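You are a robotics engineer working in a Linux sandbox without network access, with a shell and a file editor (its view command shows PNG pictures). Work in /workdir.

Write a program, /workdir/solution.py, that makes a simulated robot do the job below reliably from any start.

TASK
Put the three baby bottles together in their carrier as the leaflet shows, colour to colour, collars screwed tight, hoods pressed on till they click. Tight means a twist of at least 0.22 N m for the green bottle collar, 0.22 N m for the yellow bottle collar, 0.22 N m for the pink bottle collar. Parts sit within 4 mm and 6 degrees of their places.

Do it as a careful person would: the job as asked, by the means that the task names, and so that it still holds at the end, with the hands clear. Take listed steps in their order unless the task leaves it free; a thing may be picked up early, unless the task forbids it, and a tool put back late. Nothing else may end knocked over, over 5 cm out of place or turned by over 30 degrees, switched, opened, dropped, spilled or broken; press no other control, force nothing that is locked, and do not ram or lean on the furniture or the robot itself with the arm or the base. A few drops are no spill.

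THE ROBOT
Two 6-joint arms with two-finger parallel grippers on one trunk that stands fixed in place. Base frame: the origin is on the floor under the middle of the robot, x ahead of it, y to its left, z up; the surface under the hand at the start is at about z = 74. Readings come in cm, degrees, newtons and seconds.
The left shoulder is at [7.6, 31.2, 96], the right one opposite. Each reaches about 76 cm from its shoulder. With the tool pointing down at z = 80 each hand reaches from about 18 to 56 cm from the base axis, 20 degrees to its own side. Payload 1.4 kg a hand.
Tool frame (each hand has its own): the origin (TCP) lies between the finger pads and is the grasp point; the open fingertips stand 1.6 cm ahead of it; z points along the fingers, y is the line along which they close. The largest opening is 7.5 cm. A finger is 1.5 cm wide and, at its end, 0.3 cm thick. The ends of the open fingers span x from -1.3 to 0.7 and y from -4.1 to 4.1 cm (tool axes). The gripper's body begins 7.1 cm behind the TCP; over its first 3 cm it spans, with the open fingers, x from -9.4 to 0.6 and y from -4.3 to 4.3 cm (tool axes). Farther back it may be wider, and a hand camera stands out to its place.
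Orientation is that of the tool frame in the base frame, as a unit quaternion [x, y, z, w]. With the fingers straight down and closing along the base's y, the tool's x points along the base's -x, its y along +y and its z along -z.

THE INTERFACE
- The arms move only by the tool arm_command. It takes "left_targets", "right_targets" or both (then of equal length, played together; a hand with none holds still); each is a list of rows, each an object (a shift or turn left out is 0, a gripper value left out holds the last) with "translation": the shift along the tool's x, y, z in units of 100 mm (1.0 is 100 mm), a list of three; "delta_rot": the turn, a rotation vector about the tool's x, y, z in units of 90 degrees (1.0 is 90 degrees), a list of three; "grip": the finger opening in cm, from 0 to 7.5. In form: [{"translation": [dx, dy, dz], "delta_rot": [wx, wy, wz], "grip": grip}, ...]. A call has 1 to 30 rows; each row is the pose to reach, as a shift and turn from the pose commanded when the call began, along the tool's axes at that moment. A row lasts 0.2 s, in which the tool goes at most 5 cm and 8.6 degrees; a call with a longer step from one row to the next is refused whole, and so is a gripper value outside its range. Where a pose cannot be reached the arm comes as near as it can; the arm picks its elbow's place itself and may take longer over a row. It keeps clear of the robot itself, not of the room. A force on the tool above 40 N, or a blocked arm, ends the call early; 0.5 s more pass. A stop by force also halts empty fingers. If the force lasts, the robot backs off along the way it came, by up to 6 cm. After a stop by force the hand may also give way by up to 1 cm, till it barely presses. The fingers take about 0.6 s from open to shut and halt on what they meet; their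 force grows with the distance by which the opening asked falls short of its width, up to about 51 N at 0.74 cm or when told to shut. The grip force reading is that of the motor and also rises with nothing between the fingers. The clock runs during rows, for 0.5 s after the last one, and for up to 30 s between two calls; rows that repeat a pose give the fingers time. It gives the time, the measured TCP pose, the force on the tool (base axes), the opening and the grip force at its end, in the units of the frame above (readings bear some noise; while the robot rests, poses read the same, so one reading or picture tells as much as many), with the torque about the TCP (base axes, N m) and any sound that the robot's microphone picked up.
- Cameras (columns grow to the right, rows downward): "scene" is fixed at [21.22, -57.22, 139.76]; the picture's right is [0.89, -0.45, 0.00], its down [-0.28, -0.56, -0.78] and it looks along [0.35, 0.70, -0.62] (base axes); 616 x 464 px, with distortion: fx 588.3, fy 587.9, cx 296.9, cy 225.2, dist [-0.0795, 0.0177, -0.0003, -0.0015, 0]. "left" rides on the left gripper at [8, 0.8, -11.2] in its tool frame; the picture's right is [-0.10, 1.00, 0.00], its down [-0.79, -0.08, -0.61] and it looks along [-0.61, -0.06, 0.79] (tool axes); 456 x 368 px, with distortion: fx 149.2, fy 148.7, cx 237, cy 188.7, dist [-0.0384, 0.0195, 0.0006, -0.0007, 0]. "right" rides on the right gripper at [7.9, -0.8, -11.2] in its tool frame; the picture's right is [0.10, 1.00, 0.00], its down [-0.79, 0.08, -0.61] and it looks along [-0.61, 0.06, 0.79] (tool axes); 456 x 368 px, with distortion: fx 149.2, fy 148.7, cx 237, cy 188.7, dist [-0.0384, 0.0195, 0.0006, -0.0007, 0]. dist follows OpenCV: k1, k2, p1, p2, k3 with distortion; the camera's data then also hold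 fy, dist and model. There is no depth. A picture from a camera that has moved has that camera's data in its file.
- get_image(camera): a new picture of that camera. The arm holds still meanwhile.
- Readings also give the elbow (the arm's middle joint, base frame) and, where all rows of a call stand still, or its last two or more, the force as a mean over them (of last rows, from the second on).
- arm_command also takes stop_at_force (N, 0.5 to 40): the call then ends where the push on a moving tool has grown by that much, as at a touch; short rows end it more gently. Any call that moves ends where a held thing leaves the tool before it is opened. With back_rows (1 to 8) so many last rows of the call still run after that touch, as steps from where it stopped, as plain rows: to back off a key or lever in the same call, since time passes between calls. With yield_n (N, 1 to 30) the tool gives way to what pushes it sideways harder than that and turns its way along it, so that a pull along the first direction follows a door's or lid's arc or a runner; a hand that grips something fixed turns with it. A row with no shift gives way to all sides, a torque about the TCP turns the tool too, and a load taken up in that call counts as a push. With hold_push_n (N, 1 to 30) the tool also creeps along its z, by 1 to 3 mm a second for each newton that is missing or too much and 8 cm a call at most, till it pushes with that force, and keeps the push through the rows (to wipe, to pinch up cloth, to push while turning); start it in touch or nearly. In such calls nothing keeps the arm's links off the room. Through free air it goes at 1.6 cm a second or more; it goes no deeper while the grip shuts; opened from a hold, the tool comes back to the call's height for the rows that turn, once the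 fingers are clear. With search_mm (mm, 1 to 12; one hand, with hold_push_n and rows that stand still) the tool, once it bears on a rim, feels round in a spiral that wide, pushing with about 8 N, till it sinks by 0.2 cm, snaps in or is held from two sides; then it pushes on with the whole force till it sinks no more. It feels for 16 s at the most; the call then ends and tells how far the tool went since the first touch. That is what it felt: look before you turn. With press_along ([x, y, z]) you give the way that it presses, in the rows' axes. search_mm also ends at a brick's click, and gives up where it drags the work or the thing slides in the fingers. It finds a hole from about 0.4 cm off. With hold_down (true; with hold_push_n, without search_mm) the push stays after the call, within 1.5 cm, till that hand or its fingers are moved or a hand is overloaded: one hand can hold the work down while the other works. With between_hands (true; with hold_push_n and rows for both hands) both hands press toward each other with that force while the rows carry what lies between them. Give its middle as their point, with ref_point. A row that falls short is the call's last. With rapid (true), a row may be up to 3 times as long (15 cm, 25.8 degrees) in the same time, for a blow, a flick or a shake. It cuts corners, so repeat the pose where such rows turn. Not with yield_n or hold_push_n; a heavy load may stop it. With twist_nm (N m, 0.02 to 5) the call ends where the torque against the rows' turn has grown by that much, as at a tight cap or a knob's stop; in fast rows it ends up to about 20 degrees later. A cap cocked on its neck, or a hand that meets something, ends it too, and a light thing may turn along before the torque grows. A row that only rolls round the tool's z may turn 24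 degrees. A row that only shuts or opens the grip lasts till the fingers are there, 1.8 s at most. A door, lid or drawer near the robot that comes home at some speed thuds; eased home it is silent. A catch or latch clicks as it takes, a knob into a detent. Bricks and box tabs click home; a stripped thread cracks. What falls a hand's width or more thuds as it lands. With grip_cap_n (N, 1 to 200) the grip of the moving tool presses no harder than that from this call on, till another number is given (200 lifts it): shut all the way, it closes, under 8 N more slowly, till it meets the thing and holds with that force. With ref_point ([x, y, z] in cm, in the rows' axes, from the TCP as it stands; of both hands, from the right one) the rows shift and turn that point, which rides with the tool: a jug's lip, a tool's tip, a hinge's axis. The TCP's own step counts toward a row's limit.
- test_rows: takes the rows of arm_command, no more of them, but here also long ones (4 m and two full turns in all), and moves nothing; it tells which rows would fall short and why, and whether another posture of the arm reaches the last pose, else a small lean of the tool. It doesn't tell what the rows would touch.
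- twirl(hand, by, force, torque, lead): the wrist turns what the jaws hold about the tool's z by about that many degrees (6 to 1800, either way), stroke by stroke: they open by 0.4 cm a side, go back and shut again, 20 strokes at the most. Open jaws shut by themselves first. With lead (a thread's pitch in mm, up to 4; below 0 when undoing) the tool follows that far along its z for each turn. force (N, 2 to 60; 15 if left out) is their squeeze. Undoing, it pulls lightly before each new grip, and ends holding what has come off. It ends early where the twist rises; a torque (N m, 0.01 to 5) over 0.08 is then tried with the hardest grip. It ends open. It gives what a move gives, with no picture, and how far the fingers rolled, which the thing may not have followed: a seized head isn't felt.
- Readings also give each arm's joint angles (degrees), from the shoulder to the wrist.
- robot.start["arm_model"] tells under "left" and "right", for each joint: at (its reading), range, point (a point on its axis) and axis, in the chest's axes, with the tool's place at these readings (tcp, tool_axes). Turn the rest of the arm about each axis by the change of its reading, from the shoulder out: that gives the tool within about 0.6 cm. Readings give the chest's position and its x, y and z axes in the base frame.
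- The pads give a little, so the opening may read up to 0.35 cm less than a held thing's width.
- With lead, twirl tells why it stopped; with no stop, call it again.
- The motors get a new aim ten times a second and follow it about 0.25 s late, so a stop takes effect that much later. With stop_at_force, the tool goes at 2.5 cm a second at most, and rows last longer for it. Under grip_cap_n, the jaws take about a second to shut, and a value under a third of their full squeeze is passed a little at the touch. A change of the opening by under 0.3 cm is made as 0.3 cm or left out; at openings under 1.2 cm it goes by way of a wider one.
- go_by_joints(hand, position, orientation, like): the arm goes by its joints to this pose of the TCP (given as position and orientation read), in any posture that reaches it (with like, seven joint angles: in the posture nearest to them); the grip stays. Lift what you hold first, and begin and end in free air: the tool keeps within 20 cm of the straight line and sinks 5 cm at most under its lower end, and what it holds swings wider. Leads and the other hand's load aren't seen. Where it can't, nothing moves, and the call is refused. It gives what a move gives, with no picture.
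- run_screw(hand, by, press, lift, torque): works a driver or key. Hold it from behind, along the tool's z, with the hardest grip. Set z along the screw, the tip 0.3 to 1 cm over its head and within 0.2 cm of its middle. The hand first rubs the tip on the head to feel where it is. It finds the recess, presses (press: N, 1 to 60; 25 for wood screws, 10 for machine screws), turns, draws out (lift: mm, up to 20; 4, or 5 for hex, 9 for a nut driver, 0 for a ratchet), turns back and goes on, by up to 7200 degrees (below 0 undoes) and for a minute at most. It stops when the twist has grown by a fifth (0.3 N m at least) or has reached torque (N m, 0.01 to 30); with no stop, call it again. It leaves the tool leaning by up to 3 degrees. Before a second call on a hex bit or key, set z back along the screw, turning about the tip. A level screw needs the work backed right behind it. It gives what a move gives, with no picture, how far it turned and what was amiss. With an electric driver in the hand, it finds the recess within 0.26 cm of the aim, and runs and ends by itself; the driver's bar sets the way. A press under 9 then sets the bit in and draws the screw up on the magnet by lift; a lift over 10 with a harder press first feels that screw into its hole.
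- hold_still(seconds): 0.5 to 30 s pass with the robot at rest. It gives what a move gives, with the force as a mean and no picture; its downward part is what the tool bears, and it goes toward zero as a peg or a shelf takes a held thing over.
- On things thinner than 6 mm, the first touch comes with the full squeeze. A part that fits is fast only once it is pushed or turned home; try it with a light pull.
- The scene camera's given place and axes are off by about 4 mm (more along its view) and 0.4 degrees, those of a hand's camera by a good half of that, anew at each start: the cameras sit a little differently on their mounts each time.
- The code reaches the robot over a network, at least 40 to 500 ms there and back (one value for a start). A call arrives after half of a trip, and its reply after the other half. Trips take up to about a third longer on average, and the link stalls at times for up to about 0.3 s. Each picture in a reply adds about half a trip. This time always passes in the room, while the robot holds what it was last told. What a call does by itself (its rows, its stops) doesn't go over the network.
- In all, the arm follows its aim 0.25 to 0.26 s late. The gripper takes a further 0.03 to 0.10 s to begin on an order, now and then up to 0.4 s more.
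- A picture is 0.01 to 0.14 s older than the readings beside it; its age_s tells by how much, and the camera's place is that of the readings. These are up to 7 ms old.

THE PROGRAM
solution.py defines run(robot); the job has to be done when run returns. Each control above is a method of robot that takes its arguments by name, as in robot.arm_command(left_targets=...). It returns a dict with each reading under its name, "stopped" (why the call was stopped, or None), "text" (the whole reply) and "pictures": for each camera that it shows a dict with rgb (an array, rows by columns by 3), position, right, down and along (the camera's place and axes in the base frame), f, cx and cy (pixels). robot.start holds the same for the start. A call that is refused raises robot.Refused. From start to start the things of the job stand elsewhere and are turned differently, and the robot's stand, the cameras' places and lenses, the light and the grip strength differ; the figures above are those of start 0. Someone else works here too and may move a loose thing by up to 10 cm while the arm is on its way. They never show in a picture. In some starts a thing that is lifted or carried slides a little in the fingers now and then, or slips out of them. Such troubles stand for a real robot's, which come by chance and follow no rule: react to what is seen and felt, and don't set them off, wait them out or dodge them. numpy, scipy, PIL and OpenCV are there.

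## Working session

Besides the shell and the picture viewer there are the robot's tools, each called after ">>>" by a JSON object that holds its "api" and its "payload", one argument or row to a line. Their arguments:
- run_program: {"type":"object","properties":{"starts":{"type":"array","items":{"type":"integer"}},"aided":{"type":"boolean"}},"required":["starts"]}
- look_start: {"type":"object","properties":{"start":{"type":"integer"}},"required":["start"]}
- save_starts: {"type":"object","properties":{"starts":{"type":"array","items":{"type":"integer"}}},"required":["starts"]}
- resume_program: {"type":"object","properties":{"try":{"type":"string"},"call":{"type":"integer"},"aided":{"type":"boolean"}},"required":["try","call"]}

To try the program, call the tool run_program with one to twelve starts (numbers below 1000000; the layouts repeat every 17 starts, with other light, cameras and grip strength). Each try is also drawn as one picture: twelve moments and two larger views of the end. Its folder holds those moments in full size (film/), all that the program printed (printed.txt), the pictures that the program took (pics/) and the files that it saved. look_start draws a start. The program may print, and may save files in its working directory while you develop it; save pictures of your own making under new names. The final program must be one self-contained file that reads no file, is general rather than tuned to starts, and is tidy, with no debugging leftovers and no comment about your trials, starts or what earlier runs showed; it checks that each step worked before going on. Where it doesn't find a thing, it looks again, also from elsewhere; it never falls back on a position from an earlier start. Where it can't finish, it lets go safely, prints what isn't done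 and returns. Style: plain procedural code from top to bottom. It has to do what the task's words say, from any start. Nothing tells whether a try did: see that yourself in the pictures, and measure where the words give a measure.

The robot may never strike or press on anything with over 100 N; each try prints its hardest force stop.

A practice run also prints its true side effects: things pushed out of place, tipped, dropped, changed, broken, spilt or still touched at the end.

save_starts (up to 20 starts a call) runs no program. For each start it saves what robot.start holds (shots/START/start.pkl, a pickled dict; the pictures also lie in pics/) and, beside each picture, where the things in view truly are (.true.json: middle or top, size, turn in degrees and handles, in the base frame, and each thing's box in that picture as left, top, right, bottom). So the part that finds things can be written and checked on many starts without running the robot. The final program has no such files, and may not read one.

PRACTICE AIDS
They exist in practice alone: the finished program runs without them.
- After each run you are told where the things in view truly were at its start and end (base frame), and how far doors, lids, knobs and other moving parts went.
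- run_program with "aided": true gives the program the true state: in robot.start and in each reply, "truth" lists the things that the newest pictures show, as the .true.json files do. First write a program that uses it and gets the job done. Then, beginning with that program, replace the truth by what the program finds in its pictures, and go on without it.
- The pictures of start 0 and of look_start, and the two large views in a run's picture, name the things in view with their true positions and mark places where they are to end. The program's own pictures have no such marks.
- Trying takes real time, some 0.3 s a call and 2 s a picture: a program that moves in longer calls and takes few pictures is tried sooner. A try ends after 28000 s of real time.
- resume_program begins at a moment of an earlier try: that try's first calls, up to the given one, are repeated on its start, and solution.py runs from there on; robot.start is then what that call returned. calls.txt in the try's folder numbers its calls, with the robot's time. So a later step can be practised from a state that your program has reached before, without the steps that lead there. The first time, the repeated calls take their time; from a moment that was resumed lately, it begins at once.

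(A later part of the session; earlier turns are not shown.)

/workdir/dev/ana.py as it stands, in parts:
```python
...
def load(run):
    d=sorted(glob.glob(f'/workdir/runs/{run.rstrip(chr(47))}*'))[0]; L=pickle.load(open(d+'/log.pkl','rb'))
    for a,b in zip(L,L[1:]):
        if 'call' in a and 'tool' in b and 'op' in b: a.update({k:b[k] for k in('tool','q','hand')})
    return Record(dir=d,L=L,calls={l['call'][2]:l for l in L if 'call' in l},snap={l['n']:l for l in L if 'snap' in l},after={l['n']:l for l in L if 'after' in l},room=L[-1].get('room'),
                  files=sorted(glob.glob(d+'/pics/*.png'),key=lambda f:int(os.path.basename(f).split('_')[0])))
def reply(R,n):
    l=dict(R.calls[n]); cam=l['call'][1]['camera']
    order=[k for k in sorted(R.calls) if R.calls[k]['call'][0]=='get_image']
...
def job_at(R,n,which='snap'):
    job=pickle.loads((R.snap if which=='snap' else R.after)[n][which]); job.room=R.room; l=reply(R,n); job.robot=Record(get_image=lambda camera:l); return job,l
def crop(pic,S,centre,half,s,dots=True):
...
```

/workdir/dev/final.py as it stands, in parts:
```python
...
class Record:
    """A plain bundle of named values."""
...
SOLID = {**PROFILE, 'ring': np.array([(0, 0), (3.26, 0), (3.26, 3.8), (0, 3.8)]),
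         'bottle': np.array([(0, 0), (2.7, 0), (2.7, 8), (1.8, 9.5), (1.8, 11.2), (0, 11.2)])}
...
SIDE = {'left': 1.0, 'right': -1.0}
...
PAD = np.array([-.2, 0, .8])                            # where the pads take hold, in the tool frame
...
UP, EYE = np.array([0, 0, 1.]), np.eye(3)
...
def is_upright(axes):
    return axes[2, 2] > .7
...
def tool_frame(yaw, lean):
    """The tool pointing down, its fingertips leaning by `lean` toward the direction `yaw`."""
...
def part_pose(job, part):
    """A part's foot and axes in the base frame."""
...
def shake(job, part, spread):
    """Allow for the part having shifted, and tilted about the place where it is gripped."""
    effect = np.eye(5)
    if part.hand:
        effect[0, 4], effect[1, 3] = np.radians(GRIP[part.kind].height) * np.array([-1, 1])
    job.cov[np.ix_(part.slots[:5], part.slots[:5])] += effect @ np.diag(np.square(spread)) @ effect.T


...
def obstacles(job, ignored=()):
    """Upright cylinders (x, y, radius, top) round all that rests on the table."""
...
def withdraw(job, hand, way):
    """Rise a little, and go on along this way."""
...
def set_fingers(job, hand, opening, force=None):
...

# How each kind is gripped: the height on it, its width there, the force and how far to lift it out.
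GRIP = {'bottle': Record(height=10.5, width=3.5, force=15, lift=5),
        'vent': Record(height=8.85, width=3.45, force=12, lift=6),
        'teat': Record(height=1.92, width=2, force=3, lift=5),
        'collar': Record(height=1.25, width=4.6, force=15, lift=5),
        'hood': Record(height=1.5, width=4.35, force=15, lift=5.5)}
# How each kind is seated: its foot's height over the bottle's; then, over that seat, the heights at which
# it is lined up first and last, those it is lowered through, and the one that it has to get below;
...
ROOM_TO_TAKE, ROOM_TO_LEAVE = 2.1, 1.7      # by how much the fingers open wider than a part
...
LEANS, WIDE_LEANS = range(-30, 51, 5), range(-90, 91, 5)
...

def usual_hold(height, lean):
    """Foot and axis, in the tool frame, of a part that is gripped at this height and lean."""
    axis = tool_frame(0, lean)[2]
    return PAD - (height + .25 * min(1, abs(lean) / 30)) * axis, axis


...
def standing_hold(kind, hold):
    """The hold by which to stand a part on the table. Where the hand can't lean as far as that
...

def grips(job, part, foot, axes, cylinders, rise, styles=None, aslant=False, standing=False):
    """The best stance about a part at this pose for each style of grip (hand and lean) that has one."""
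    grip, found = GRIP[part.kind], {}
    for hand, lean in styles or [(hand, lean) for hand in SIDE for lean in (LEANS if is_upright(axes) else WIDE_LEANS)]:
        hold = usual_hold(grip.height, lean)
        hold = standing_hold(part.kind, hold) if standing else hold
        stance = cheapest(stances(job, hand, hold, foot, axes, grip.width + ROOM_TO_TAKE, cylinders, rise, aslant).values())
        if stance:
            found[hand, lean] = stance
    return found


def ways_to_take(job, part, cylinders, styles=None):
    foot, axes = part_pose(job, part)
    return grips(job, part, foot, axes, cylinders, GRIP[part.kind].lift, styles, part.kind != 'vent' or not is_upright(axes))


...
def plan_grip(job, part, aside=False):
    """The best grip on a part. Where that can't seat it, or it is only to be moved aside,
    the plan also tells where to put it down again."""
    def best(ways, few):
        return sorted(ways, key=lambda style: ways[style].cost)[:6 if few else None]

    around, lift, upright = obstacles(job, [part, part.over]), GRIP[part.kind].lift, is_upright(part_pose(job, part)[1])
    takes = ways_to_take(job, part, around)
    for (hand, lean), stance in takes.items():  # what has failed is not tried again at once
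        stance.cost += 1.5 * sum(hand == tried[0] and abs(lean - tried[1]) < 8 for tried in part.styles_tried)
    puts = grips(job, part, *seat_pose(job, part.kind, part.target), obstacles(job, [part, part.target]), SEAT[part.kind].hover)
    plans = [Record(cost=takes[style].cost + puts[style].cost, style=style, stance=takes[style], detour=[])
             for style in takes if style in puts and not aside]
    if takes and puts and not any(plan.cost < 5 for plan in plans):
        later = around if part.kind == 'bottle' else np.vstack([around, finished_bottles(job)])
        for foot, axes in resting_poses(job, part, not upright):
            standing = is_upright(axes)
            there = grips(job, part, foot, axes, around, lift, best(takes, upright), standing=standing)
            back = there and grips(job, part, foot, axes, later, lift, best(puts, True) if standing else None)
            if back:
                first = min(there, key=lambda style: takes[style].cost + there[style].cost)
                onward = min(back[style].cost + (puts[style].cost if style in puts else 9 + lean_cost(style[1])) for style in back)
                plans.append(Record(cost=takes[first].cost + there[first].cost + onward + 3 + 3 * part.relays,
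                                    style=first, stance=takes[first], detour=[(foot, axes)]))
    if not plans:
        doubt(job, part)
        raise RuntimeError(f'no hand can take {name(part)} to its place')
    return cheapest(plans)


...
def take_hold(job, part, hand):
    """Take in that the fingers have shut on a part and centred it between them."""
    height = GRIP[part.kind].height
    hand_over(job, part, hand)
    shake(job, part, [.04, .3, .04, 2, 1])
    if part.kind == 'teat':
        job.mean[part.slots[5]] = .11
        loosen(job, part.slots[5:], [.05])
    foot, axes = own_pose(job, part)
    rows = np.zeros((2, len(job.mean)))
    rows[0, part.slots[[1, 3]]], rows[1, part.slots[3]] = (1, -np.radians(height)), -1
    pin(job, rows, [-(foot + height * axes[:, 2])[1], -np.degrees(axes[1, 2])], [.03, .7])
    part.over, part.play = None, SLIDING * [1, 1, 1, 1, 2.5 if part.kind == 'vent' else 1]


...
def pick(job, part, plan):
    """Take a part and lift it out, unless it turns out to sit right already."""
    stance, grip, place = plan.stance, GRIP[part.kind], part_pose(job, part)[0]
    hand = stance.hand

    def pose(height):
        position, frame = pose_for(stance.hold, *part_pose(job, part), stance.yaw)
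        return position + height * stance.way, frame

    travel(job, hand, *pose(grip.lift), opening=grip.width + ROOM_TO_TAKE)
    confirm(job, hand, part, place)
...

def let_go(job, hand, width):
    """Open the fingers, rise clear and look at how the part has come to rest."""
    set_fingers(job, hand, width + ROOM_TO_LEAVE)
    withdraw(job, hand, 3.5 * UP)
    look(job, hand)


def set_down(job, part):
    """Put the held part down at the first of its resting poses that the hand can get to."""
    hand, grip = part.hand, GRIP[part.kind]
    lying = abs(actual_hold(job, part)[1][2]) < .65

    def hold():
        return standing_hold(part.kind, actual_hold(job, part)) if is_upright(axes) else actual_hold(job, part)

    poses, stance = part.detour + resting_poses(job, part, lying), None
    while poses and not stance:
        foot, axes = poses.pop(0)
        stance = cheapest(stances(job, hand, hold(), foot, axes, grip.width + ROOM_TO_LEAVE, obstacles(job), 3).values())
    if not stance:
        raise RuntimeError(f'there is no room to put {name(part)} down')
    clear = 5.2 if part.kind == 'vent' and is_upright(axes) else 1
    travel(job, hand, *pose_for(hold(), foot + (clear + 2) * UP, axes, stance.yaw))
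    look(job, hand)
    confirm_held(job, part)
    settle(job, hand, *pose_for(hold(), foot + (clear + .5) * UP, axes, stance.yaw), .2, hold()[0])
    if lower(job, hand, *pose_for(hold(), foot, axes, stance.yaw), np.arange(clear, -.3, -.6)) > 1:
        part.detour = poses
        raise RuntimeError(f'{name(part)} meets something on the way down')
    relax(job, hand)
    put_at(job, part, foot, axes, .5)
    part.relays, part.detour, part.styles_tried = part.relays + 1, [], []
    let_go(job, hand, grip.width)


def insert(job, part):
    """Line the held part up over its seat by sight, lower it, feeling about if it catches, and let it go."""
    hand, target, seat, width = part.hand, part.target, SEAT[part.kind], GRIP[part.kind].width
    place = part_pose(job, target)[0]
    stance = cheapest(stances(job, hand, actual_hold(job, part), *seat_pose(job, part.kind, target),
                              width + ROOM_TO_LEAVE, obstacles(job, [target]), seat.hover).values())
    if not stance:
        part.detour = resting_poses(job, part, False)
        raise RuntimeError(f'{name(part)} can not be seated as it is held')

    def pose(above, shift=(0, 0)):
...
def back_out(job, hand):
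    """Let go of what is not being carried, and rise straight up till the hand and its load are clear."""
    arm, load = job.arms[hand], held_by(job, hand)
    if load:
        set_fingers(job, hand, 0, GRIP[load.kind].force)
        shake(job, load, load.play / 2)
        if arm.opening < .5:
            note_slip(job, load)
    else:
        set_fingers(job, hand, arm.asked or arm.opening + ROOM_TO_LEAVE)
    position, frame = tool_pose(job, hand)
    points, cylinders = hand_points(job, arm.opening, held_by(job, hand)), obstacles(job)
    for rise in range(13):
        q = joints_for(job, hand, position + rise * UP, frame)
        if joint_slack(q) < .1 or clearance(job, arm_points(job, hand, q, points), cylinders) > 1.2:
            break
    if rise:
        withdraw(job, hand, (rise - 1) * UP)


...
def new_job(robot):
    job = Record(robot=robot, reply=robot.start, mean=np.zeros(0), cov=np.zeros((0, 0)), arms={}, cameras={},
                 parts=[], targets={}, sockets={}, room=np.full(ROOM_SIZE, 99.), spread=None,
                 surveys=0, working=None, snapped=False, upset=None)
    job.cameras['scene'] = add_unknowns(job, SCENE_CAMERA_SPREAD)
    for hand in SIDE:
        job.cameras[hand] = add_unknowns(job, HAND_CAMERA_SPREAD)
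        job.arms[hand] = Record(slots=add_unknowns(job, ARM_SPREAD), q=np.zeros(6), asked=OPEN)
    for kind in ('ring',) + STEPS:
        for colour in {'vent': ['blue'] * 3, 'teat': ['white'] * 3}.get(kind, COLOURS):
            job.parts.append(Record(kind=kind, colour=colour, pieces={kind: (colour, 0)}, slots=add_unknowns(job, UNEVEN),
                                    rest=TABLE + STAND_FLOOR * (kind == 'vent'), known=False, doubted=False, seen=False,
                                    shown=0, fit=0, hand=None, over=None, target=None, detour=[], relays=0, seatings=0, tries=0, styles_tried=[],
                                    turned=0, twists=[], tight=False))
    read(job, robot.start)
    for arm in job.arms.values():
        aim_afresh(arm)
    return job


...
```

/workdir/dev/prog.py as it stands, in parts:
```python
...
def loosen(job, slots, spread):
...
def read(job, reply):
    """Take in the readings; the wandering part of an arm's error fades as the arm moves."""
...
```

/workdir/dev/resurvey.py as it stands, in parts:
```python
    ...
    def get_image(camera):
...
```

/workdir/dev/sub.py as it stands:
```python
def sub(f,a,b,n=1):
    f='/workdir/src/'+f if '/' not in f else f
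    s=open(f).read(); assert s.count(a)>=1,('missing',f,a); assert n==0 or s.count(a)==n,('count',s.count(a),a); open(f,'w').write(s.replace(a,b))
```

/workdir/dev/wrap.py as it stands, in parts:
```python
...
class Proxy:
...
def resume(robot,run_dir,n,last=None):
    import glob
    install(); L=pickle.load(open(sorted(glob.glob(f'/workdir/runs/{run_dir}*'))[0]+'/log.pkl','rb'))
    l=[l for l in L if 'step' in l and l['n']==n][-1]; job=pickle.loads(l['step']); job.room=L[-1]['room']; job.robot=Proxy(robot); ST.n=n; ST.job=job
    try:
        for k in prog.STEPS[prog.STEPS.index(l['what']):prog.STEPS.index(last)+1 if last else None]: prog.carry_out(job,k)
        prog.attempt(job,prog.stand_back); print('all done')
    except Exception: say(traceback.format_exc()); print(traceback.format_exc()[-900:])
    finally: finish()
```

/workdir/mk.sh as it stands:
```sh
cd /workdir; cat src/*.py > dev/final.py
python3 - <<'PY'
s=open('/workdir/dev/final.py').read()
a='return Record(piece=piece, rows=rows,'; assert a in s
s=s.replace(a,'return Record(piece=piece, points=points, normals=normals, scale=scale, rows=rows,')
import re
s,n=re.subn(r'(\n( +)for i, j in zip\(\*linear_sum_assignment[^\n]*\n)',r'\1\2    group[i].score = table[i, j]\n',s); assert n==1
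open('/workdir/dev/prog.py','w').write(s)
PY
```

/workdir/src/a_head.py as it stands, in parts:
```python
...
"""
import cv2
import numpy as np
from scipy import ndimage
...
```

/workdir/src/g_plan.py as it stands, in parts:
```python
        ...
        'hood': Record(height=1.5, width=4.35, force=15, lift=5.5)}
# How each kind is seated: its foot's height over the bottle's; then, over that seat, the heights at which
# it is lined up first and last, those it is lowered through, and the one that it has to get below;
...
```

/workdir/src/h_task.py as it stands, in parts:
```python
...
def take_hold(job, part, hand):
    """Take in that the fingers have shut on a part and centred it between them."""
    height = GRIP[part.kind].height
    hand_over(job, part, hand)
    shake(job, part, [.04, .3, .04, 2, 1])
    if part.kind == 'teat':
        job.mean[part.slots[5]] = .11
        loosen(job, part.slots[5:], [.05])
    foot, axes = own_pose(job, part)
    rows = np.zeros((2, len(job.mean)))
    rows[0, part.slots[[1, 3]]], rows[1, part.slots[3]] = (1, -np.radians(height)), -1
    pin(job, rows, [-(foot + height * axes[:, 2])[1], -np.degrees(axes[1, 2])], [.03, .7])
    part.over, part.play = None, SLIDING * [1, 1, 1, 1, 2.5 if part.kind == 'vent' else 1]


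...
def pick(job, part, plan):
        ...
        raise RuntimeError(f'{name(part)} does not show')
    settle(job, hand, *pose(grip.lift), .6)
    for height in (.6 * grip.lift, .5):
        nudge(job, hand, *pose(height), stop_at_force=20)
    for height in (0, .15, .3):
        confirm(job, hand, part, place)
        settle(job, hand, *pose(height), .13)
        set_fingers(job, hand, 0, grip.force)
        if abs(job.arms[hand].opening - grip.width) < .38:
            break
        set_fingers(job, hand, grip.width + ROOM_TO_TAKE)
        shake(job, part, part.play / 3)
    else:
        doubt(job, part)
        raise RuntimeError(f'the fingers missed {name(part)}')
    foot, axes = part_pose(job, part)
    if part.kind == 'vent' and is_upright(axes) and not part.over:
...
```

```bash
cd /workdir; python3 - <<'E'
import sys; sys.path.insert(0,'dev')
from sub import sub
sub('g_plan.py',"""# How each kind is gripped: the height on it, its width there, the force and how far to lift it out.
GRIP = {'bottle': Record(height=10.5, width=3.5, force=15, lift=5),
        'vent': Record(height=8.85, width=3.45, force=12, lift=6),
        'teat': Record(height=1.92, width=2, force=3, lift=5),
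        'collar': Record(height=1.25, width=4.6, force=15, lift=5),
        'hood': Record(height=1.5, width=4.35, force=15, lift=5.5)}
""","""# How each kind is gripped: the height on it, its width there, how far behind the pads it comes to be,
# the force and how far to lift it out. What has fallen over is gripped more deeply.
GRIP = {'bottle': Record(height=10.5, width=3.5, depth=0, force=15, lift=5),
        'vent': Record(height=8.85, width=3.45, depth=0, force=12, lift=6),
        'teat': Record(height=1.92, width=2, depth=0, force=3, lift=5),
        'collar': Record(height=1.25, width=4.6, depth=0, force=15, lift=5),
        'hood': Record(height=1.5, width=4.35, depth=0, force=15, lift=5.5)}
FALLEN_GRIP = {'bottle': Record(height=6, width=5.3, depth=.7, force=15, lift=7),
               'vent': Record(height=8.8, width=3.45, depth=.3, force=25, lift=6),
               'teat': GRIP['teat'],
               'collar': Record(height=1.25, width=4.6, depth=.5, force=15, lift=5),
               'hood': Record(height=1.5, width=4.35, depth=.5, force=15, lift=5.5)}
""")
sub('g_plan.py',"""def usual_hold(height, lean):
    \"\"\"Foot and axis, in the tool frame, of a part that is gripped at this height and lean.\"\"\"
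    axis = tool_frame(0, lean)[2]
    return PAD - (height + .25 * min(1, abs(lean) / 30)) * axis, axis
""","""def grip_for(kind, axes):
    return (GRIP if is_upright(axes) else FALLEN_GRIP)[kind]


def usual_hold(height, lean, depth=0):
    \"\"\"Foot and axis, in the tool frame, of a part that is gripped at this height, lean and depth.\"\"\"
    axis = tool_frame(0, lean)[2]
    return PAD - [0, 0, depth] - (height + .25 * min(1, abs(lean) / 30) * (not depth)) * axis, axis
""")
sub('g_plan.py',"""def grips(job, part, foot, axes, cylinders, rise, styles=None, aslant=False, standing=False):
    \"\"\"The best stance about a part at this pose for each style of grip (hand and lean) that has one.\"\"\"
    grip, found = GRIP[part.kind], {}
    for hand, lean in styles or [(hand, lean) for hand in SIDE for lean in (LEANS if is_upright(axes) else WIDE_LEANS)]:
        hold = usual_hold(grip.height, lean)
        hold = standing_hold(part.kind, hold) if standing else hold
""","""def grips(job, part, foot, axes, cylinders, rise, styles=None, aslant=False, putting=False):
    \"\"\"The best stance about a part at this pose for each style of grip (hand and lean) that has one,
    to take it there or, with `putting`, to put it down there.\"\"\"
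    grip, found = part.grip if putting else grip_for(part.kind, axes), {}
    for hand, lean in styles or [(hand, lean) for hand in SIDE for lean in (LEANS if is_upright(axes) else WIDE_LEANS)]:
        hold = usual_hold(grip.height, lean, grip.depth)
        hold = standing_hold(part.kind, hold) if putting and is_upright(axes) else hold
""")
sub('g_plan.py',"""    return grips(job, part, foot, axes, cylinders, GRIP[part.kind].lift, styles, part.kind != 'vent' or not is_upright(axes))""",
"""    aslant = part.kind != 'vent' or not is_upright(axes)
    return grips(job, part, foot, axes, cylinders, grip_for(part.kind, axes).lift, styles, aslant)""")
sub('g_plan.py',"""    around, lift, upright = obstacles(job, [part, part.over]), GRIP[part.kind].lift, is_upright(part_pose(job, part)[1])
""","""    axes = part_pose(job, part)[1]
    part.grip, upright = grip_for(part.kind, axes), is_upright(axes)
    around, lift = obstacles(job, [part, part.over]), GRIP[part.kind].lift
""")
sub('g_plan.py',"if style in puts and not aside]","if style in puts and not aside and (upright or part.kind == 'vent')]")
sub('g_plan.py',"""            standing = is_upright(axes)
            there = grips(job, part, foot, axes, around, lift, best(takes, upright), standing=standing)
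            back = there and grips(job, part, foot, axes, later, lift, best(puts, True) if standing else None)""",
"""            there = grips(job, part, foot, axes, around, lift, best(takes, upright), putting=True)
            back = there and grips(job, part, foot, axes, later, lift, best(puts, True) if is_upright(axes) else None)""")
sub('b_est.py','GRIP[part.kind].height','part.grip.height')
sub('f_look.py','GRIP[part.kind].height','part.grip.height')
sub('h_task.py',"height = GRIP[part.kind].height","height = part.grip.height")
sub('h_task.py',"plan.stance, GRIP[part.kind], part_pose","plan.stance, part.grip, part_pose")
sub('h_task.py',"hand, grip = part.hand, GRIP[part.kind]","hand, grip = part.hand, part.grip")
sub('h_task.py',"SEAT[part.kind], GRIP[part.kind].width","SEAT[part.kind], part.grip.width")
sub('h_task.py',"GRIP[load.kind].force","load.grip.force")
sub('h_task.py',"""def let_go(job, hand, width):
    \"\"\"Open the fingers, rise clear and look at how the part has come to rest.\"\"\"
    set_fingers(job, hand, width + ROOM_TO_LEAVE)
    withdraw(job, hand, 3.5 * UP)""","""def let_go(job, hand, part):
    \"\"\"Open the fingers, rise clear and look at how the part has come to rest.\"\"\"
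    set_fingers(job, hand, part.grip.width + ROOM_TO_LEAVE)
    withdraw(job, hand, max(3.5, SOLID[part.kind][-1, 1] - part.grip.height + 1) * UP)""")
sub('h_task.py',"let_go(job, hand, grip.width)","let_go(job, hand, part)")
sub('h_task.py',"let_go(job, hand, width)","let_go(job, hand, part)")
sub('h_task.py',"shown=0, fit=0, hand=None,","grip=GRIP.get(kind), shown=0, fit=0, hand=None,")
# dev: give old snapshots a grip
sub('/workdir/dev/wrap.py',"job.robot=Proxy(robot); ST.n=n; ST.job=job","job.robot=Proxy(robot); ST.n=n; ST.job=job\n    for p in job.parts: vars(p).setdefault('grip',prog.GRIP.get(p.kind))")
sub('/workdir/dev/ana.py',"job.room=R.room; l=reply(R,n);","job.room=R.room; l=reply(R,n); [vars(p).setdefault('grip',GRIP.get(p.kind)) for p in job.parts];")
E
sh mk.sh; python3 dev/lint.py dev/final.py; cat dev/plan_test.py | head -30
cat > solution.py <<'E'
import sys; sys.path.insert(0,'/workdir/dev')
import wrap
def run(robot): wrap.resume(robot,'041_start28',67,'bottle')
E
```

```text
unused local __init__ in Record
unused local opening in hand_blocks
unused local side in hand_blocks
unused local spacing in block_points
unused local position in robot_bodies
unused local frame in robot_bodies
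unused local height in arc
unused local sense in arc
unused local foot in pieces_at
unused local axes in pieces_at
unused local job in pieces_of
unused local widest in track
unused local camera_twists in track
unused local twists in track
unused local pieces in part_scores
unused local free in part_scores
unused local height in part_scores
unused local axes in part_scores
unused local pictures in find
unused local pieces in find
unused local ignored in obstacles
unused local foot in hand_points
unused local circle in hand_points
unused local hand in pace
unused local stride in command
unused local frame in lifted
unused local outward in lifted
unused local shifts in lifted
unused local job in swing
unused local colours in survey
unused local views in survey
unused local aside in plan_grip
unused local lead in screw
unused local kind in next_part
unused globals []
fields never read []
longest line 166 lines 1813
import sys,json,time; sys.path.insert(0,'/workdir/dev')
from ana import *
import wrap
def make(start):
    S=pickle.load(open(f'/workdir/shots/{start}/start.pkl','rb')); job=new_job(Record(start=S)); T={}
    for f in glob.glob(f'/workdir/shots/{start}/pics/*.true.json'):
        J=json.load(open(f)); J=J if isinstance(J,list) else J['things']
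        for t in J: T[t['name'],tuple(t['centre'])]=t
    O=vis1.truth_objs(list(T.values()))
    for p in job.parts:
        o=next((o for o in O if o['kind']==p.kind and (p.kind in('vent','teat') or o['col']==p.colour) and not o.get('used')),None)
        if o is None: print('missing',p.kind,p.colour); continue
        o['used']=1; put_at(job,p,np.r_[o['base'][:2],p.rest],EYE)
    job.parts=[p for p in job.parts if p.known]
    L=[t for t in T.values() if 'leaflet' in t['name']]
    if L:
        c=np.array(L[0]['centre']); n=turn([0,0,L[0]['yaw']+90])[:,0]; n=n*np.sign(n[0]); cells=np.dstack([*np.indices(ROOM_SIZE[:2]),np.zeros(ROOM_SIZE[:2])])+ROOM_CORNER
        d=(cells-c)[...,:2]@n[:2]+5.5; side=abs((cells-c)@np.cross(UP,n))<22
        job.room=ndimage.distance_transform_edt(np.arange(ROOM_SIZE[2])>=(np.clip(2.4*d,0,28)*side)[...,None])-.5
    prog.survey=lambda j:[]; prog.map_room=lambda j,p:None; find_everything(job); return job,bool(L)
def relay(job,part,pl,out):
    put_at(job,part,*pl.detour[0]); part.relays+=1; f,a=pl.detour[0]; out.append(f'[{part.kind[0]}{part.colour[0]} {pl.stance.hand[0]}{wrap.lean_of(pl.stance.hold)}>{f[0]:.0f},{f[1]:.0f}{"" if is_upright(a) else "L"}]')
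def test(start,lying=False):
    job,L=make(start); out=[]; rng=np.random.default_rng(start); t0=time.process_time()
    for kind in STEPS:
        while part:=next_part(job,kind):
            if kind=='bottle' and not lying:
                for p in job.parts:
                    if p.kind in STEPS[1:] and not p.relays and will_be_blocked(job,p):
                        p.target=job.targets.get(p.colour,next(iter(job.targets.values())))
```

>>> {"api": "resume_program", "payload": {
  "try": "041_start28",
  "call": 67,
  "aided": true
}}

```text
start 28: the program ran to its end; ended at 1224 s after 502 calls; force stops 0; side effects: none; picture: runs/044_start28/film.png
truly, at the start (base frame, cm): bottle carrier middle [48.0, 10.0, 75.9], turned -90.0 degrees; green sleeved bottle middle [34.3, 28.9, 79.6], turned 122.0 degrees; vent tube middle [41.8, 44.6, 79.3], turned -98.0 degrees; teat middle [47.5, -7.9, 76.1], turned 147.0 degrees; yellow sleeved bottle middle [58.3, 17.3, 79.6], turned 59.0 degrees; vent tube middle [48.3, 43.7, 79.3], turned -98.0 degrees; teat middle [37.6, 16.9, 76.1], turned 48.0 degrees; pink sleeved bottle middle [37.8, 2.9, 79.6], turned 119.0 degrees; vent tube middle [54.7, 42.8, 79.3], turned -98.0 degrees; teat middle [29.9, -18.1, 76.1], turned 139.0 degrees; green bottle collar middle [30.7, -32.9, 75.3], turned -167.0 degrees; green bottle hood middle [37.1, -24.1, 76.0], turned -99.0 degrees; yellow bottle collar middle [36.5, -7.3, 75.3], turned -148.0 degrees; yellow bottle hood middle [57.8, 3.5, 76.0], turned -152.0 degrees; pink bottle collar middle [56.3, -10.8, 75.3], turned -127.0 degrees; pink bottle hood middle [51.0, -19.4, 76.0], turned 164.0 degrees
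truly, at the end (base frame, cm): bottle carrier middle [48.0, 10.0, 75.9], turned -90.0 degrees; green sleeved bottle middle [48.0, 18.0, 80.3], turned 106.0 degrees; vent tube middle [41.8, 44.6, 79.3], turned -98.0 degrees; teat middle [47.5, -7.9, 76.1], turned 147.0 degrees; yellow sleeved bottle middle [28.5, 20.8, 76.6], turned -109.0 degrees; vent tube middle [48.3, 43.7, 79.3], turned -98.0 degrees; teat middle [37.6, 16.9, 76.1], turned 48.0 degrees; pink sleeved bottle middle [48.1, 2.0, 80.3], turned 134.0 degrees; vent tube middle [54.7, 42.8, 79.3], turned -98.0 degrees; teat middle [29.9, -18.1, 76.1], turned 139.0 degrees; green bottle collar middle [30.7, -32.9, 75.3], turned -167.0 degrees; green bottle hood middle [37.1, -24.1, 76.0], turned -99.0 degrees; yellow bottle collar middle [36.5, -7.3, 75.3], turned -148.0 degrees; yellow bottle hood middle [43.6, 28.2, 76.0], turned -122.0 degrees; pink bottle collar middle [56.3, -10.8, 75.3], turned -127.0 degrees; pink bottle hood middle [51.0, -19.4, 76.0], turned 164.0 degrees
Trouble: the fingers missed the yellow bottle
Trouble: the fingers missed the yellow bottle
Trouble: the fingers missed the yellow bottle
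Trouble: the fingers missed the yellow bottle
Trouble: the fingers missed the yellow bottle
Trouble: the fingers missed the yellow bottle
Trouble: the fingers missed the yellow bottle
Trouble: the fingers missed the yellow bottle
Trouble: the fingers missed the yellow bottle
Trouble: the fingers missed the yellow bottle
Trouble: the fingers missed the yellow bottle
Traceback (most recent call last):
  File "/workdir/dev/wrap.py", line 134, in resume
    for k in prog.STEPS[prog.STEPS.index(l['what']):prog.STEPS.index(last)+1 if last else None]: prog.carry_out(job,k)
                                                                                                 ~~~~~~~~~~~~~~^^^^^^^
  File "/workdir/dev/prog.py", line 1786, in carry_out
    raise RuntimeError(f'{name(part)} does not get onto its seat')
RuntimeError: the yellow bottle does not get onto its seat
```

```bash
cd /workdir; grep -v "look\|SURVEY" runs/044_start28/trace.txt | head -24 | cut -c1-200;  python3 dev/raw.py 044_start28 90 108 2>&1 | cut -c1-170; grep look runs/044_start28/trace.txt | sed -n 10,18p
```

```text
67 STEP bottle
67  back_out left
68  SLIP bottle [33.57 10.39 82.09]
68  DOUBT yellow bottle
88   sought yellow bottle [32.35 14.27 76.73] lying 156 centre [27.22 16.51 76.74] true (array([26.5, 16.8, 76.7]), 90)
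88 FIT yellow bottle -> yellow try 2 t 168.8 cpu 16
88  plan left lean -90 yaw 180 way [0. 0. 1.] cost 12.9 at [32.35 14.27 76.73] lying 156 detour ['[41.96 29.96 76.7 ] lying -135']
105  DOUBT yellow bottle
105 TROUBLE the fingers missed the yellow bottle
105 STEP bottle
105  back_out left
128   sought yellow bottle [32.47 14.55 76.71] lying 158 centre [27.29 16.67 76.7 ] true (array([26.6, 16.9, 76.6]), 91)
128 FIT yellow bottle -> yellow try 3 t 258.4 cpu 33
128  plan left lean -90 yaw 180 way [0. 0. 1.] cost 14.5 at [32.47 14.55 76.71] lying 158 detour ['[41.96 29.96 76.7 ] lying -135']
145  DOUBT yellow bottle
145 TROUBLE the fingers missed the yellow bottle
145 STEP bottle
145  back_out left
168   sought yellow bottle [33.12 15.84 76.73] lying 157 centre [27.95 17.99 76.74] true (array([27.3, 18.3, 76.7]), 90)
168 ASIDE yellow hood
168  plan left lean 30 yaw 330 way [0. 0. 1.] cost 4.5 at [58.47  3.06 73.98] detour ['[44. 28. 74.]']
181  picked 4.39
181  set_down
189   lower reached -0.08 F [-0.3  0.4  4.1]
90 travel l 15 tr [  9.54 -25.19  14.96] rot [ 1.2  4.8 48.9] g 7.4  t 194.3 p [26.2, 17.13, 84.17] F [0.1, -1.1, 3.3] op 7.38 0.1 
91 get_image {'camera': 'left'}
92 pick l 10 tr [0.   0.08 2.84] rot [-0.4  0.3 -0.6] g None {'stop_at_force': 20} t 197.1 p [26.01, 17.18, 81.4] F [-0.5, 0.5, 2.6] op 7.38 0.0 
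93 pick l 12 tr [-0.1   0.02  3.75] rot [-0.3  0.1 -0. ] g None {'stop_at_force': 20} t 200.1 p [25.85, 17.19, 77.69] F [-0.9, 0.7, 2.3] op 7.38 0.1 
94 get_image {'camera': 'left'}
95 settle l 5 tr [-0.04 -0.    0.49] rot [-0.  -0.2 -0.1] g None  t 201.9 p [25.85, 17.14, 77.2] F [-1.6, 1.2, 2.4] op 7.38 0.1 
96 pick l 2 tr [0. 0. 0.] rot [0. 0. 0.] g 0.0 {'grip_cap_n': 15} t 206.2 p [25.99, 17.16, 77.1] F [0.1, -0.2, 1.1] op 2.92 12.6 
97 pick l 2 tr [0. 0. 0.] rot [0. 0. 0.] g 7.4  t 207.5 p [25.98, 17.16, 77.08] F [0.0, 0.6, 1.8] op 7.41 0.1 
98 get_image {'camera': 'left'}
99 settle l 5 tr [ 0.08  0.09 -0.06] rot [ 0.  -0.2 -0.7] g None  t 209.4 p [25.78, 17.41, 77.05] F [3.3, -2.6, -2.3] op 7.41 0.0 
100 settle l 5 tr [-0.07 -0.07 -0.12] rot [ 0.1 -0.1 -0. ] g None  t 211.0 p [25.83, 17.36, 77.1] F [-0.4, -0.1, -2.1] op 7.41 0.0 
101 pick l 2 tr [0. 0. 0.] rot [0. 0. 0.] g 0.0 {'grip_cap_n': 15} t 215.2 p [26.01, 17.22, 77.26] F [-0.4, 0.5, -0.2] op 2.89 11.5 
102 pick l 2 tr [0. 0. 0.] rot [0. 0. 0.] g 7.4  t 216.6 p [26.04, 17.26, 77.26] F [0.4, 0.4, 0.3] op 7.34 0.1 
103 get_image {'camera': 'left'}
104 pick l 2 tr [0. 0. 0.] rot [0. 0. 0.] g 0.0 {'grip_cap_n': 15} t 221.0 p [26.04, 17.27, 77.26] F [-0.4, 0.9, 0.5] op 2.92 11.4 
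105 pick l 2 tr [0. 0. 0.] rot [0. 0. 0.] g 7.4  t 222.2 p [26.01, 17.21, 77.26] F [0.7, 0.1, 0.8] op 7.38 0.0 
106 back_ou l 2 tr [0. 0. 0.] rot [0. 0. 0.] g 7.4  t 223.2 p [26.01, 17.21, 77.26] F [0.0, 0.0, 0.9] op 7.38 0.0 
107 back_ou l 5 tr [-0.18 -0.04 -1.11] rot [-0.2 -0.3  0.1] g None  t 224.8 p [26.23, 17.09, 78.17] F [0.7, -0.1, -2.4] op 7.38 0.0 
108 back_ou l 11 tr [ 0.24  0.05 -5.05] rot [-0.   0.2  0.1] g None  t 227.6 p [26.11, 17.08, 83.06] F [1.4, 0.5, -2.7] op 7.38 0.0 
91   look left bottle 94/0.96 tilt 90.0/90 e[ 0.72 -0.29  0.04]
94   look left bottle 118/0.95 tilt 90.0/90 e[ 0.72 -0.3   0.04]
98   look left bottle 118/0.81 tilt 90.0/90 e[ 0.59 -0.24  0.05]
103   look left bottle 118/0.79 tilt 90.0/91 e[ 0.67 -0.27  0.15]
111   look scene 
113   look left 
115   look left 
117   look left 
119   look left 
```

```bash
cd /workdir; cat > dev/exp_pivot.py <<'E'
import sys,glob,pickle; sys.path.insert(0,'/workdir/dev')
import wrap, prog
from prog import *
def run(robot):
    out=[]
    def tell(tag):
        r=robot.get_image(camera='left'); t=[t for t in r['truth'] if t['name'].startswith('yellow sl')]; out.append(r['pictures']['left']['rgb'][60:300,100:360,::-1])
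        print(tag,'op',r['left_opening'],'gf',r['left_grip_force'],'tcp',r['left_position'],r['left_wrist_force'],[(x['centre'],x['tilt']) for x in t])
    def go(z=0,g=None,**k):
        rows=[{'translation':[0,0,z*(i+1)/60]} for i in range(6)]
        if g is not None:
            for x in rows: x['grip']=g
        r=robot.arm_command(left_targets=rows,**k); print(r['stopped'])
    tell('open'); go(0,5.6); tell('5.6'); go(0,5.0); tell('5'); go(0,4.4); tell('4.4'); go(0,0,grip_cap_n=15); tell('shut'); go(-3); tell('up')
    cv2.imwrite('/workdir/view/a.png',cv2.resize(np.vstack([np.hstack(out[:3]),np.hstack(out[3:])]),None,fx=1.7,fy=1.7,interpolation=cv2.INTER_CUBIC))
E
printf "import sys; sys.path.insert(0,'/workdir/dev')\nfrom exp_pivot import run\n" > solution.py
```

```text
(no output)
```

>>> {"api": "resume_program", "payload": {
  "try": "044_start28",
  "call": 95,
  "aided": true
}}

```text
start 28: the program crashed; ended at 202 s after 1 calls; force stops 0; side effects: none; picture: runs/045_start28/film.png
truly, at the start (base frame, cm): bottle carrier middle [48.0, 10.0, 75.9], turned -90.0 degrees; green sleeved bottle middle [34.3, 28.9, 79.6], turned 122.0 degrees; vent tube middle [41.8, 44.6, 79.3], turned -98.0 degrees; teat middle [47.5, -7.9, 76.1], turned 147.0 degrees; yellow sleeved bottle middle [58.3, 17.3, 79.6], turned 59.0 degrees; vent tube middle [48.3, 43.7, 79.3], turned -98.0 degrees; teat middle [37.6, 16.9, 76.1], turned 48.0 degrees; pink sleeved bottle middle [37.8, 2.9, 79.6], turned 119.0 degrees; vent tube middle [54.7, 42.8, 79.3], turned -98.0 degrees; teat middle [29.9, -18.1, 76.1], turned 139.0 degrees; green bottle collar middle [30.7, -32.9, 75.3], turned -167.0 degrees; green bottle hood middle [37.1, -24.1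, 76.0], turned -99.0 degrees; yellow bottle collar middle [36.5, -7.3, 75.3], turned -148.0 degrees; yellow bottle hood middle [57.8, 3.5, 76.0], turned -152.0 degrees; pink bottle collar middle [56.3, -10.8, 75.3], turned -127.0 degrees; pink bottle hood middle [51.0, -19.4, 76.0], turned 164.0 degrees
truly, at the end (base frame, cm): bottle carrier middle [48.0, 10.0, 75.9], turned -90.0 degrees; green sleeved bottle middle [48.0, 18.0, 80.3], turned 106.0 degrees; vent tube middle [41.8, 44.6, 79.3], turned -98.0 degrees; teat middle [47.5, -7.9, 76.1], turned 147.0 degrees; yellow sleeved bottle middle [26.5, 16.8, 76.7], turned 67.0 degrees; vent tube middle [48.3, 43.7, 79.3], turned -98.0 degrees; teat middle [37.6, 16.9, 76.1], turned 48.0 degrees; pink sleeved bottle middle [37.8, 2.9, 79.6], turned 119.0 degrees; vent tube middle [54.7, 42.8, 79.3], turned -98.0 degrees; teat middle [29.9, -18.1, 76.1], turned 139.0 degrees; green bottle collar middle [30.7, -32.9, 75.3], turned -167.0 degrees; green bottle hood middle [37.1, -24.1, 76.0], turned -99.0 degrees; yellow bottle collar middle [36.5, -7.3, 75.3], turned -148.0 degrees; yellow bottle hood middle [57.8, 3.5, 76.0], turned -152.0 degrees; pink bottle collar middle [56.3, -10.8, 75.3], turned -127.0 degrees; pink bottle hood middle [51.0, -19.4, 76.0], turned 164.0 degrees
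Traceback (most recent call last):
  File "/workdir/dev/exp_pivot.py", line 14, in run
    tell('open'); go(0,5.6); tell('5.6'); go(0,5.0); tell('5'); go(0,4.4); tell('4.4'); go(0,0,grip_cap_n=15); tell('shut'); go(-3); tell('up')
    ~~~~^^^^^^^^
  File "/workdir/dev/exp_pivot.py", line 8, in tell
    print(tag,'op',r['left_opening'],'gf',r['left_grip_force'],'tcp',r['left_position'],r['left_wrist_force'],[(x['centre'],x['tilt']) for x in t])
                   ~^^^^^^^^^^^^^^^^
KeyError: 'left_opening'
```

View /workdir/view/a.png

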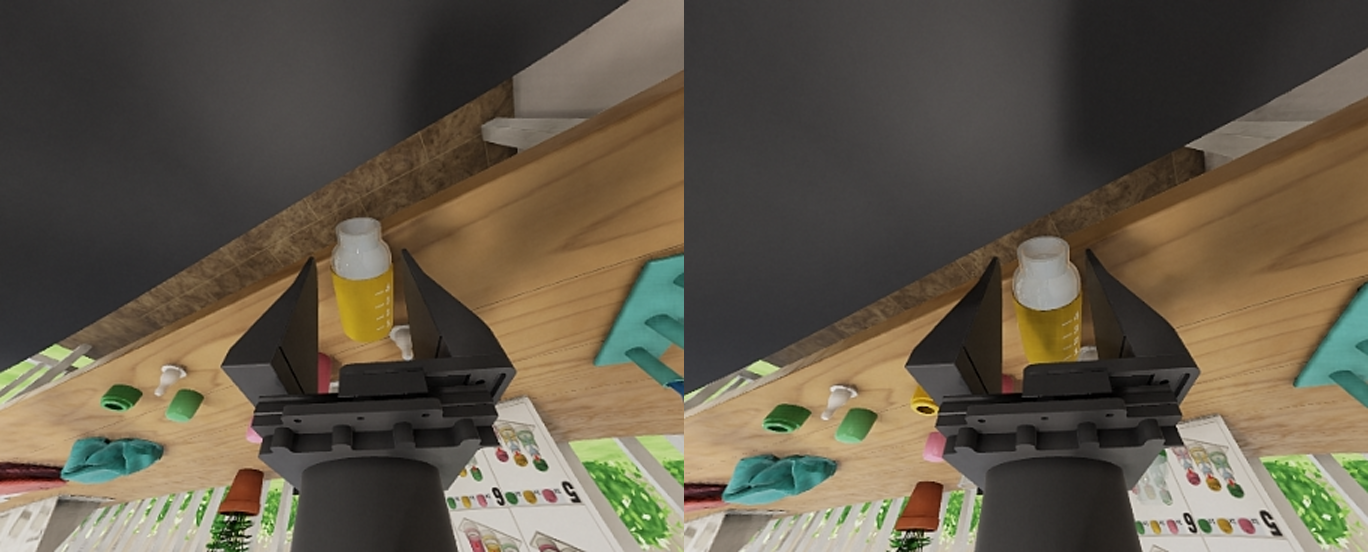

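```bash
cd /workdir; sed -i "s/r=robot.get_image(camera='left'); t=/s=robot.hold_still(seconds=1); r={**robot.get_image(camera='left'),**{k:v for k,v in s.items() if k.startswith('left')}}; t=/" dev/exp_pivot.py
```

```text
(no output)
```

>>> {"api": "resume_program", "payload": {
  "try": "044_start28",
  "call": 95,
  "aided": true
}}

```text
start 28: the program ran to its end; ended at 228 s after 17 calls; force stops 0; side effects: dc yellow bottle is still touched; picture: runs/046_start28/film.png
truly, at the start (base frame, cm): bottle carrier middle [48.0, 10.0, 75.9], turned -90.0 degrees; green sleeved bottle middle [34.3, 28.9, 79.6], turned 122.0 degrees; vent tube middle [41.8, 44.6, 79.3], turned -98.0 degrees; teat middle [47.5, -7.9, 76.1], turned 147.0 degrees; yellow sleeved bottle middle [58.3, 17.3, 79.6], turned 59.0 degrees; vent tube middle [48.3, 43.7, 79.3], turned -98.0 degrees; teat middle [37.6, 16.9, 76.1], turned 48.0 degrees; pink sleeved bottle middle [37.8, 2.9, 79.6], turned 119.0 degrees; vent tube middle [54.7, 42.8, 79.3], turned -98.0 degrees; teat middle [29.9, -18.1, 76.1], turned 139.0 degrees; green bottle collar middle [30.7, -32.9, 75.3], turned -167.0 degrees; green bottle hood middle [37.1, -24.1, 76.0], turned -99.0 degrees; yellow bottle collar middle [36.5, -7.3, 75.3], turned -148.0 degrees; yellow bottle hood middle [57.8, 3.5, 76.0], turned -152.0 degrees; pink bottle collar middle [56.3, -10.8, 75.3], turned -127.0 degrees; pink bottle hood middle [51.0, -19.4, 76.0], turned 164.0 degrees
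truly, at the end (base frame, cm): bottle carrier middle [48.0, 10.0, 75.9], turned -90.0 degrees; green sleeved bottle middle [48.0, 18.0, 80.3], turned 106.0 degrees; vent tube middle [41.8, 44.6, 79.3], turned -98.0 degrees; teat middle [47.5, -7.9, 76.1], turned 147.0 degrees; yellow sleeved bottle middle [26.6, 16.8, 79.3], turned 66.0 degrees; vent tube middle [48.3, 43.7, 79.3], turned -98.0 degrees; pink sleeved bottle middle [37.8, 2.9, 79.6], turned 119.0 degrees; vent tube middle [54.7, 42.8, 79.3], turned -98.0 degrees; teat middle [29.9, -18.1, 76.1], turned 139.0 degrees; green bottle collar middle [30.7, -32.9, 75.3], turned -167.0 degrees; green bottle hood middle [37.1, -24.1, 76.0], turned -99.0 degrees; yellow bottle collar middle [36.5, -7.3, 75.3], turned -148.0 degrees; yellow bottle hood middle [57.8, 3.5, 76.0], turned -152.0 degrees; pink bottle collar middle [56.3, -10.8, 75.3], turned -127.0 degrees; pink bottle hood middle [51.0, -19.4, 76.0], turned 164.0 degrees; drying stand middle [48.3, 43.7, 76.5], turned -98.0 degrees
open op 7.38 gf 0.1 tcp [25.85, 17.15, 77.18] [-0.9, 1.4, 2.0] [([26.5, 16.8, 76.7], 90)]
None
5.6 op 5.58 gf 0.3 tcp [25.96, 17.13, 77.11] [-2.6, 2.9, 1.7] [([26.6, 16.9, 76.7], 90)]
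None
5 op 5.0 gf 1.3 tcp [26.03, 17.18, 77.08] [-0.4, 0.4, 2.9] [([26.6, 16.9, 76.7], 91)]
None
4.4 op 4.45 gf 1.2 tcp [26.04, 17.22, 77.09] [0.4, 0.5, 1.1] [([26.6, 16.9, 76.6], 91)]
None
shut op 2.92 gf 11.7 tcp [26.03, 17.21, 77.1] [0.4, 1.4, 0.6] [([26.6, 16.9, 76.6], 91)]
None
up op 2.92 gf 11.4 tcp [26.11, 17.15, 79.79] [0.5, -1.0, -4.3] [([26.6, 16.8, 79.3], 91)]
```

View /workdir/view/a.png

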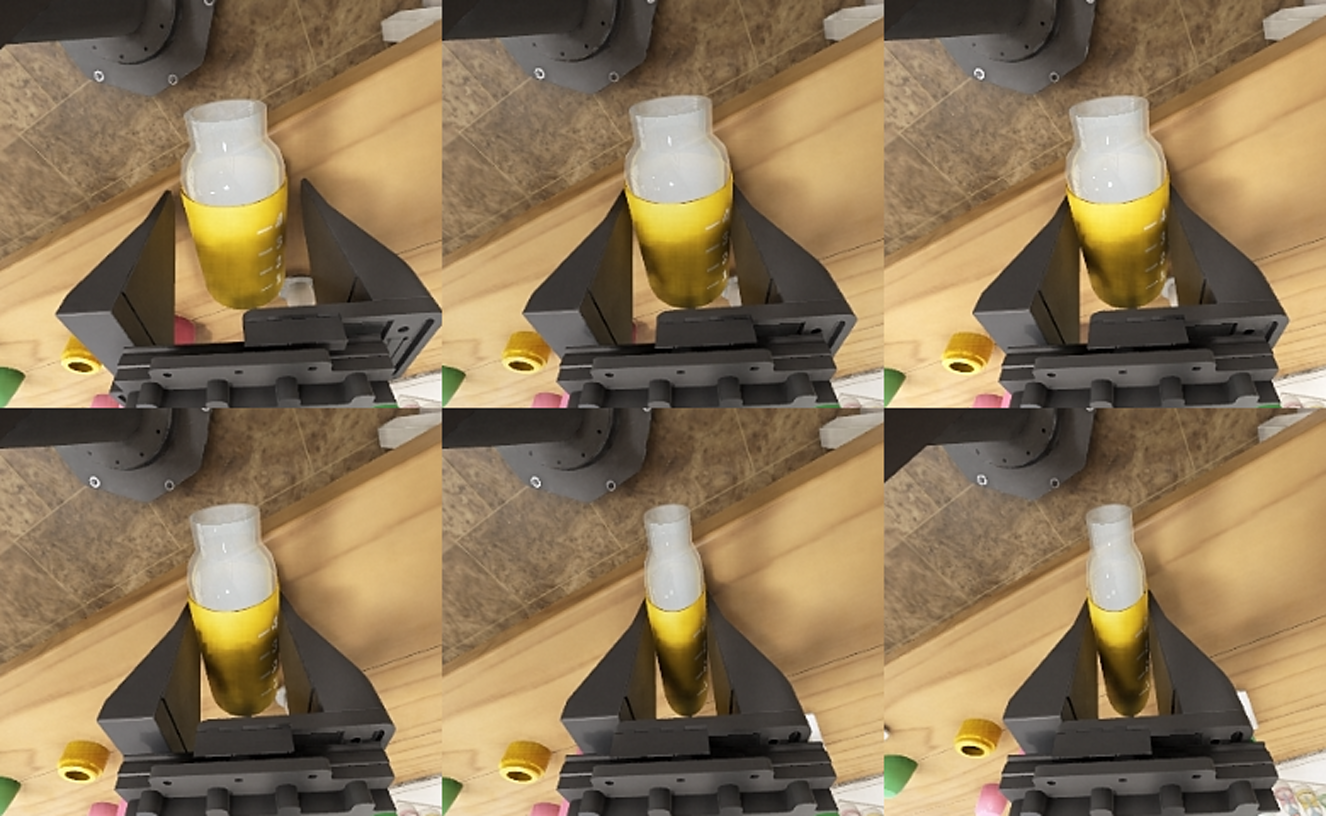

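```bash
cd /workdir; python3 - <<'E'
import sys,re; sys.path.insert(0,'dev')
from sub import sub
s=open('src/g_plan.py').read(); a=s.index('# How each kind is gripped'); b=s.index('# How each kind is seated')
s=s[:a]+'''# How a part is gripped: the height on it, its width there, the force, how far to lift it out, how far
# behind the pads it comes to be, by how much less the opening may read, and by what share it flattens.
Grip = namedtuple('Grip', 'height width force lift depth give squash', defaults=(15, 5, 0, .38, 0))
GRIP = {'bottle': Grip(10.5, 3.5), 'vent': Grip(8.85, 3.45, force=12, lift=6), 'teat': Grip(1.92, 2, force=3, squash=.11),
        'collar': Grip(1.25, 4.6), 'hood': Grip(1.5, 4.35, lift=5.5)}
FALLEN_GRIP = {'bottle': Grip(5.5, 5.3, force=6, lift=7, depth=.7, give=2.4, squash=.25),
               'vent': Grip(8.8, 3.45, force=25, lift=6, depth=.3), 'teat': GRIP['teat'],
               'collar': Grip(1.25, 4.6, depth=.5), 'hood': Grip(1.5, 4.35, lift=5.5, depth=.5)}
'''+s[b:]; open('src/g_plan.py','w').write(s)
sub('a_head.py','import cv2\n','from collections import namedtuple\n\nimport cv2\n')
sub('h_task.py',"""    if part.kind == 'teat':
        job.mean[part.slots[5]] = .11
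        loosen(job, part.slots[5:], [.05])
""","""    job.mean[part.slots[5]] = part.grip.squash
    loosen(job, part.slots[5:], [.45 * part.grip.squash])
""")
sub('h_task.py',"if abs(job.arms[hand].opening - grip.width) < .38:","if -grip.give < job.arms[hand].opening - grip.width < .38:")
E
sh mk.sh; cat > solution.py <<'E'
import sys; sys.path.insert(0,'/workdir/dev')
import wrap
def run(robot):
    wrap.prog.MOST_TRIES=7
    wrap.resume(robot,'041_start28',67,'bottle')
E
```

```text
(no output)
```

>>> {"api": "resume_program", "payload": {
  "try": "041_start28",
  "call": 67,
  "aided": true
}}

```text
start 28: the program ran to its end; ended at 522 s after 191 calls; force stops 0; side effects: none; picture: runs/047_start28/film.png
truly, at the start (base frame, cm): bottle carrier middle [48.0, 10.0, 75.9], turned -90.0 degrees; green sleeved bottle middle [34.3, 28.9, 79.6], turned 122.0 degrees; vent tube middle [41.8, 44.6, 79.3], turned -98.0 degrees; teat middle [47.5, -7.9, 76.1], turned 147.0 degrees; yellow sleeved bottle middle [58.3, 17.3, 79.6], turned 59.0 degrees; vent tube middle [48.3, 43.7, 79.3], turned -98.0 degrees; teat middle [37.6, 16.9, 76.1], turned 48.0 degrees; pink sleeved bottle middle [37.8, 2.9, 79.6], turned 119.0 degrees; vent tube middle [54.7, 42.8, 79.3], turned -98.0 degrees; teat middle [29.9, -18.1, 76.1], turned 139.0 degrees; green bottle collar middle [30.7, -32.9, 75.3], turned -167.0 degrees; green bottle hood middle [37.1, -24.1, 76.0], turned -99.0 degrees; yellow bottle collar middle [36.5, -7.3, 75.3], turned -148.0 degrees; yellow bottle hood middle [57.8, 3.5, 76.0], turned -152.0 degrees; pink bottle collar middle [56.3, -10.8, 75.3], turned -127.0 degrees; pink bottle hood middle [51.0, -19.4, 76.0], turned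 164.0 degrees
truly, at the end (base frame, cm): bottle carrier middle [48.0, 10.0, 75.9], turned -90.0 degrees; green sleeved bottle middle [48.0, 18.0, 80.3], turned 106.0 degrees; vent tube middle [41.8, 44.6, 79.3], turned -98.0 degrees; teat middle [47.5, -7.9, 76.1], turned 147.0 degrees; yellow sleeved bottle middle [48.2, 10.0, 80.3], turned -90.0 degrees; vent tube middle [48.3, 43.7, 79.3], turned -98.0 degrees; teat middle [37.6, 16.9, 76.1], turned 48.0 degrees; pink sleeved bottle middle [48.0, 2.1, 80.3], turned 134.0 degrees; vent tube middle [54.7, 42.8, 79.3], turned -98.0 degrees; teat middle [29.9, -18.1, 76.1], turned 139.0 degrees; green bottle collar middle [30.7, -32.9, 75.3], turned -167.0 degrees; green bottle hood middle [37.1, -24.1, 76.0], turned -99.0 degrees; yellow bottle collar middle [36.5, -7.3, 75.3], turned -148.0 degrees; yellow bottle hood middle [43.7, 28.4, 76.0], turned -122.0 degrees; pink bottle collar middle [56.3, -10.8, 75.3], turned -127.0 degrees; pink bottle hood middle [51.0, -19.4, 76.0], turned 164.0 degrees
all done
```

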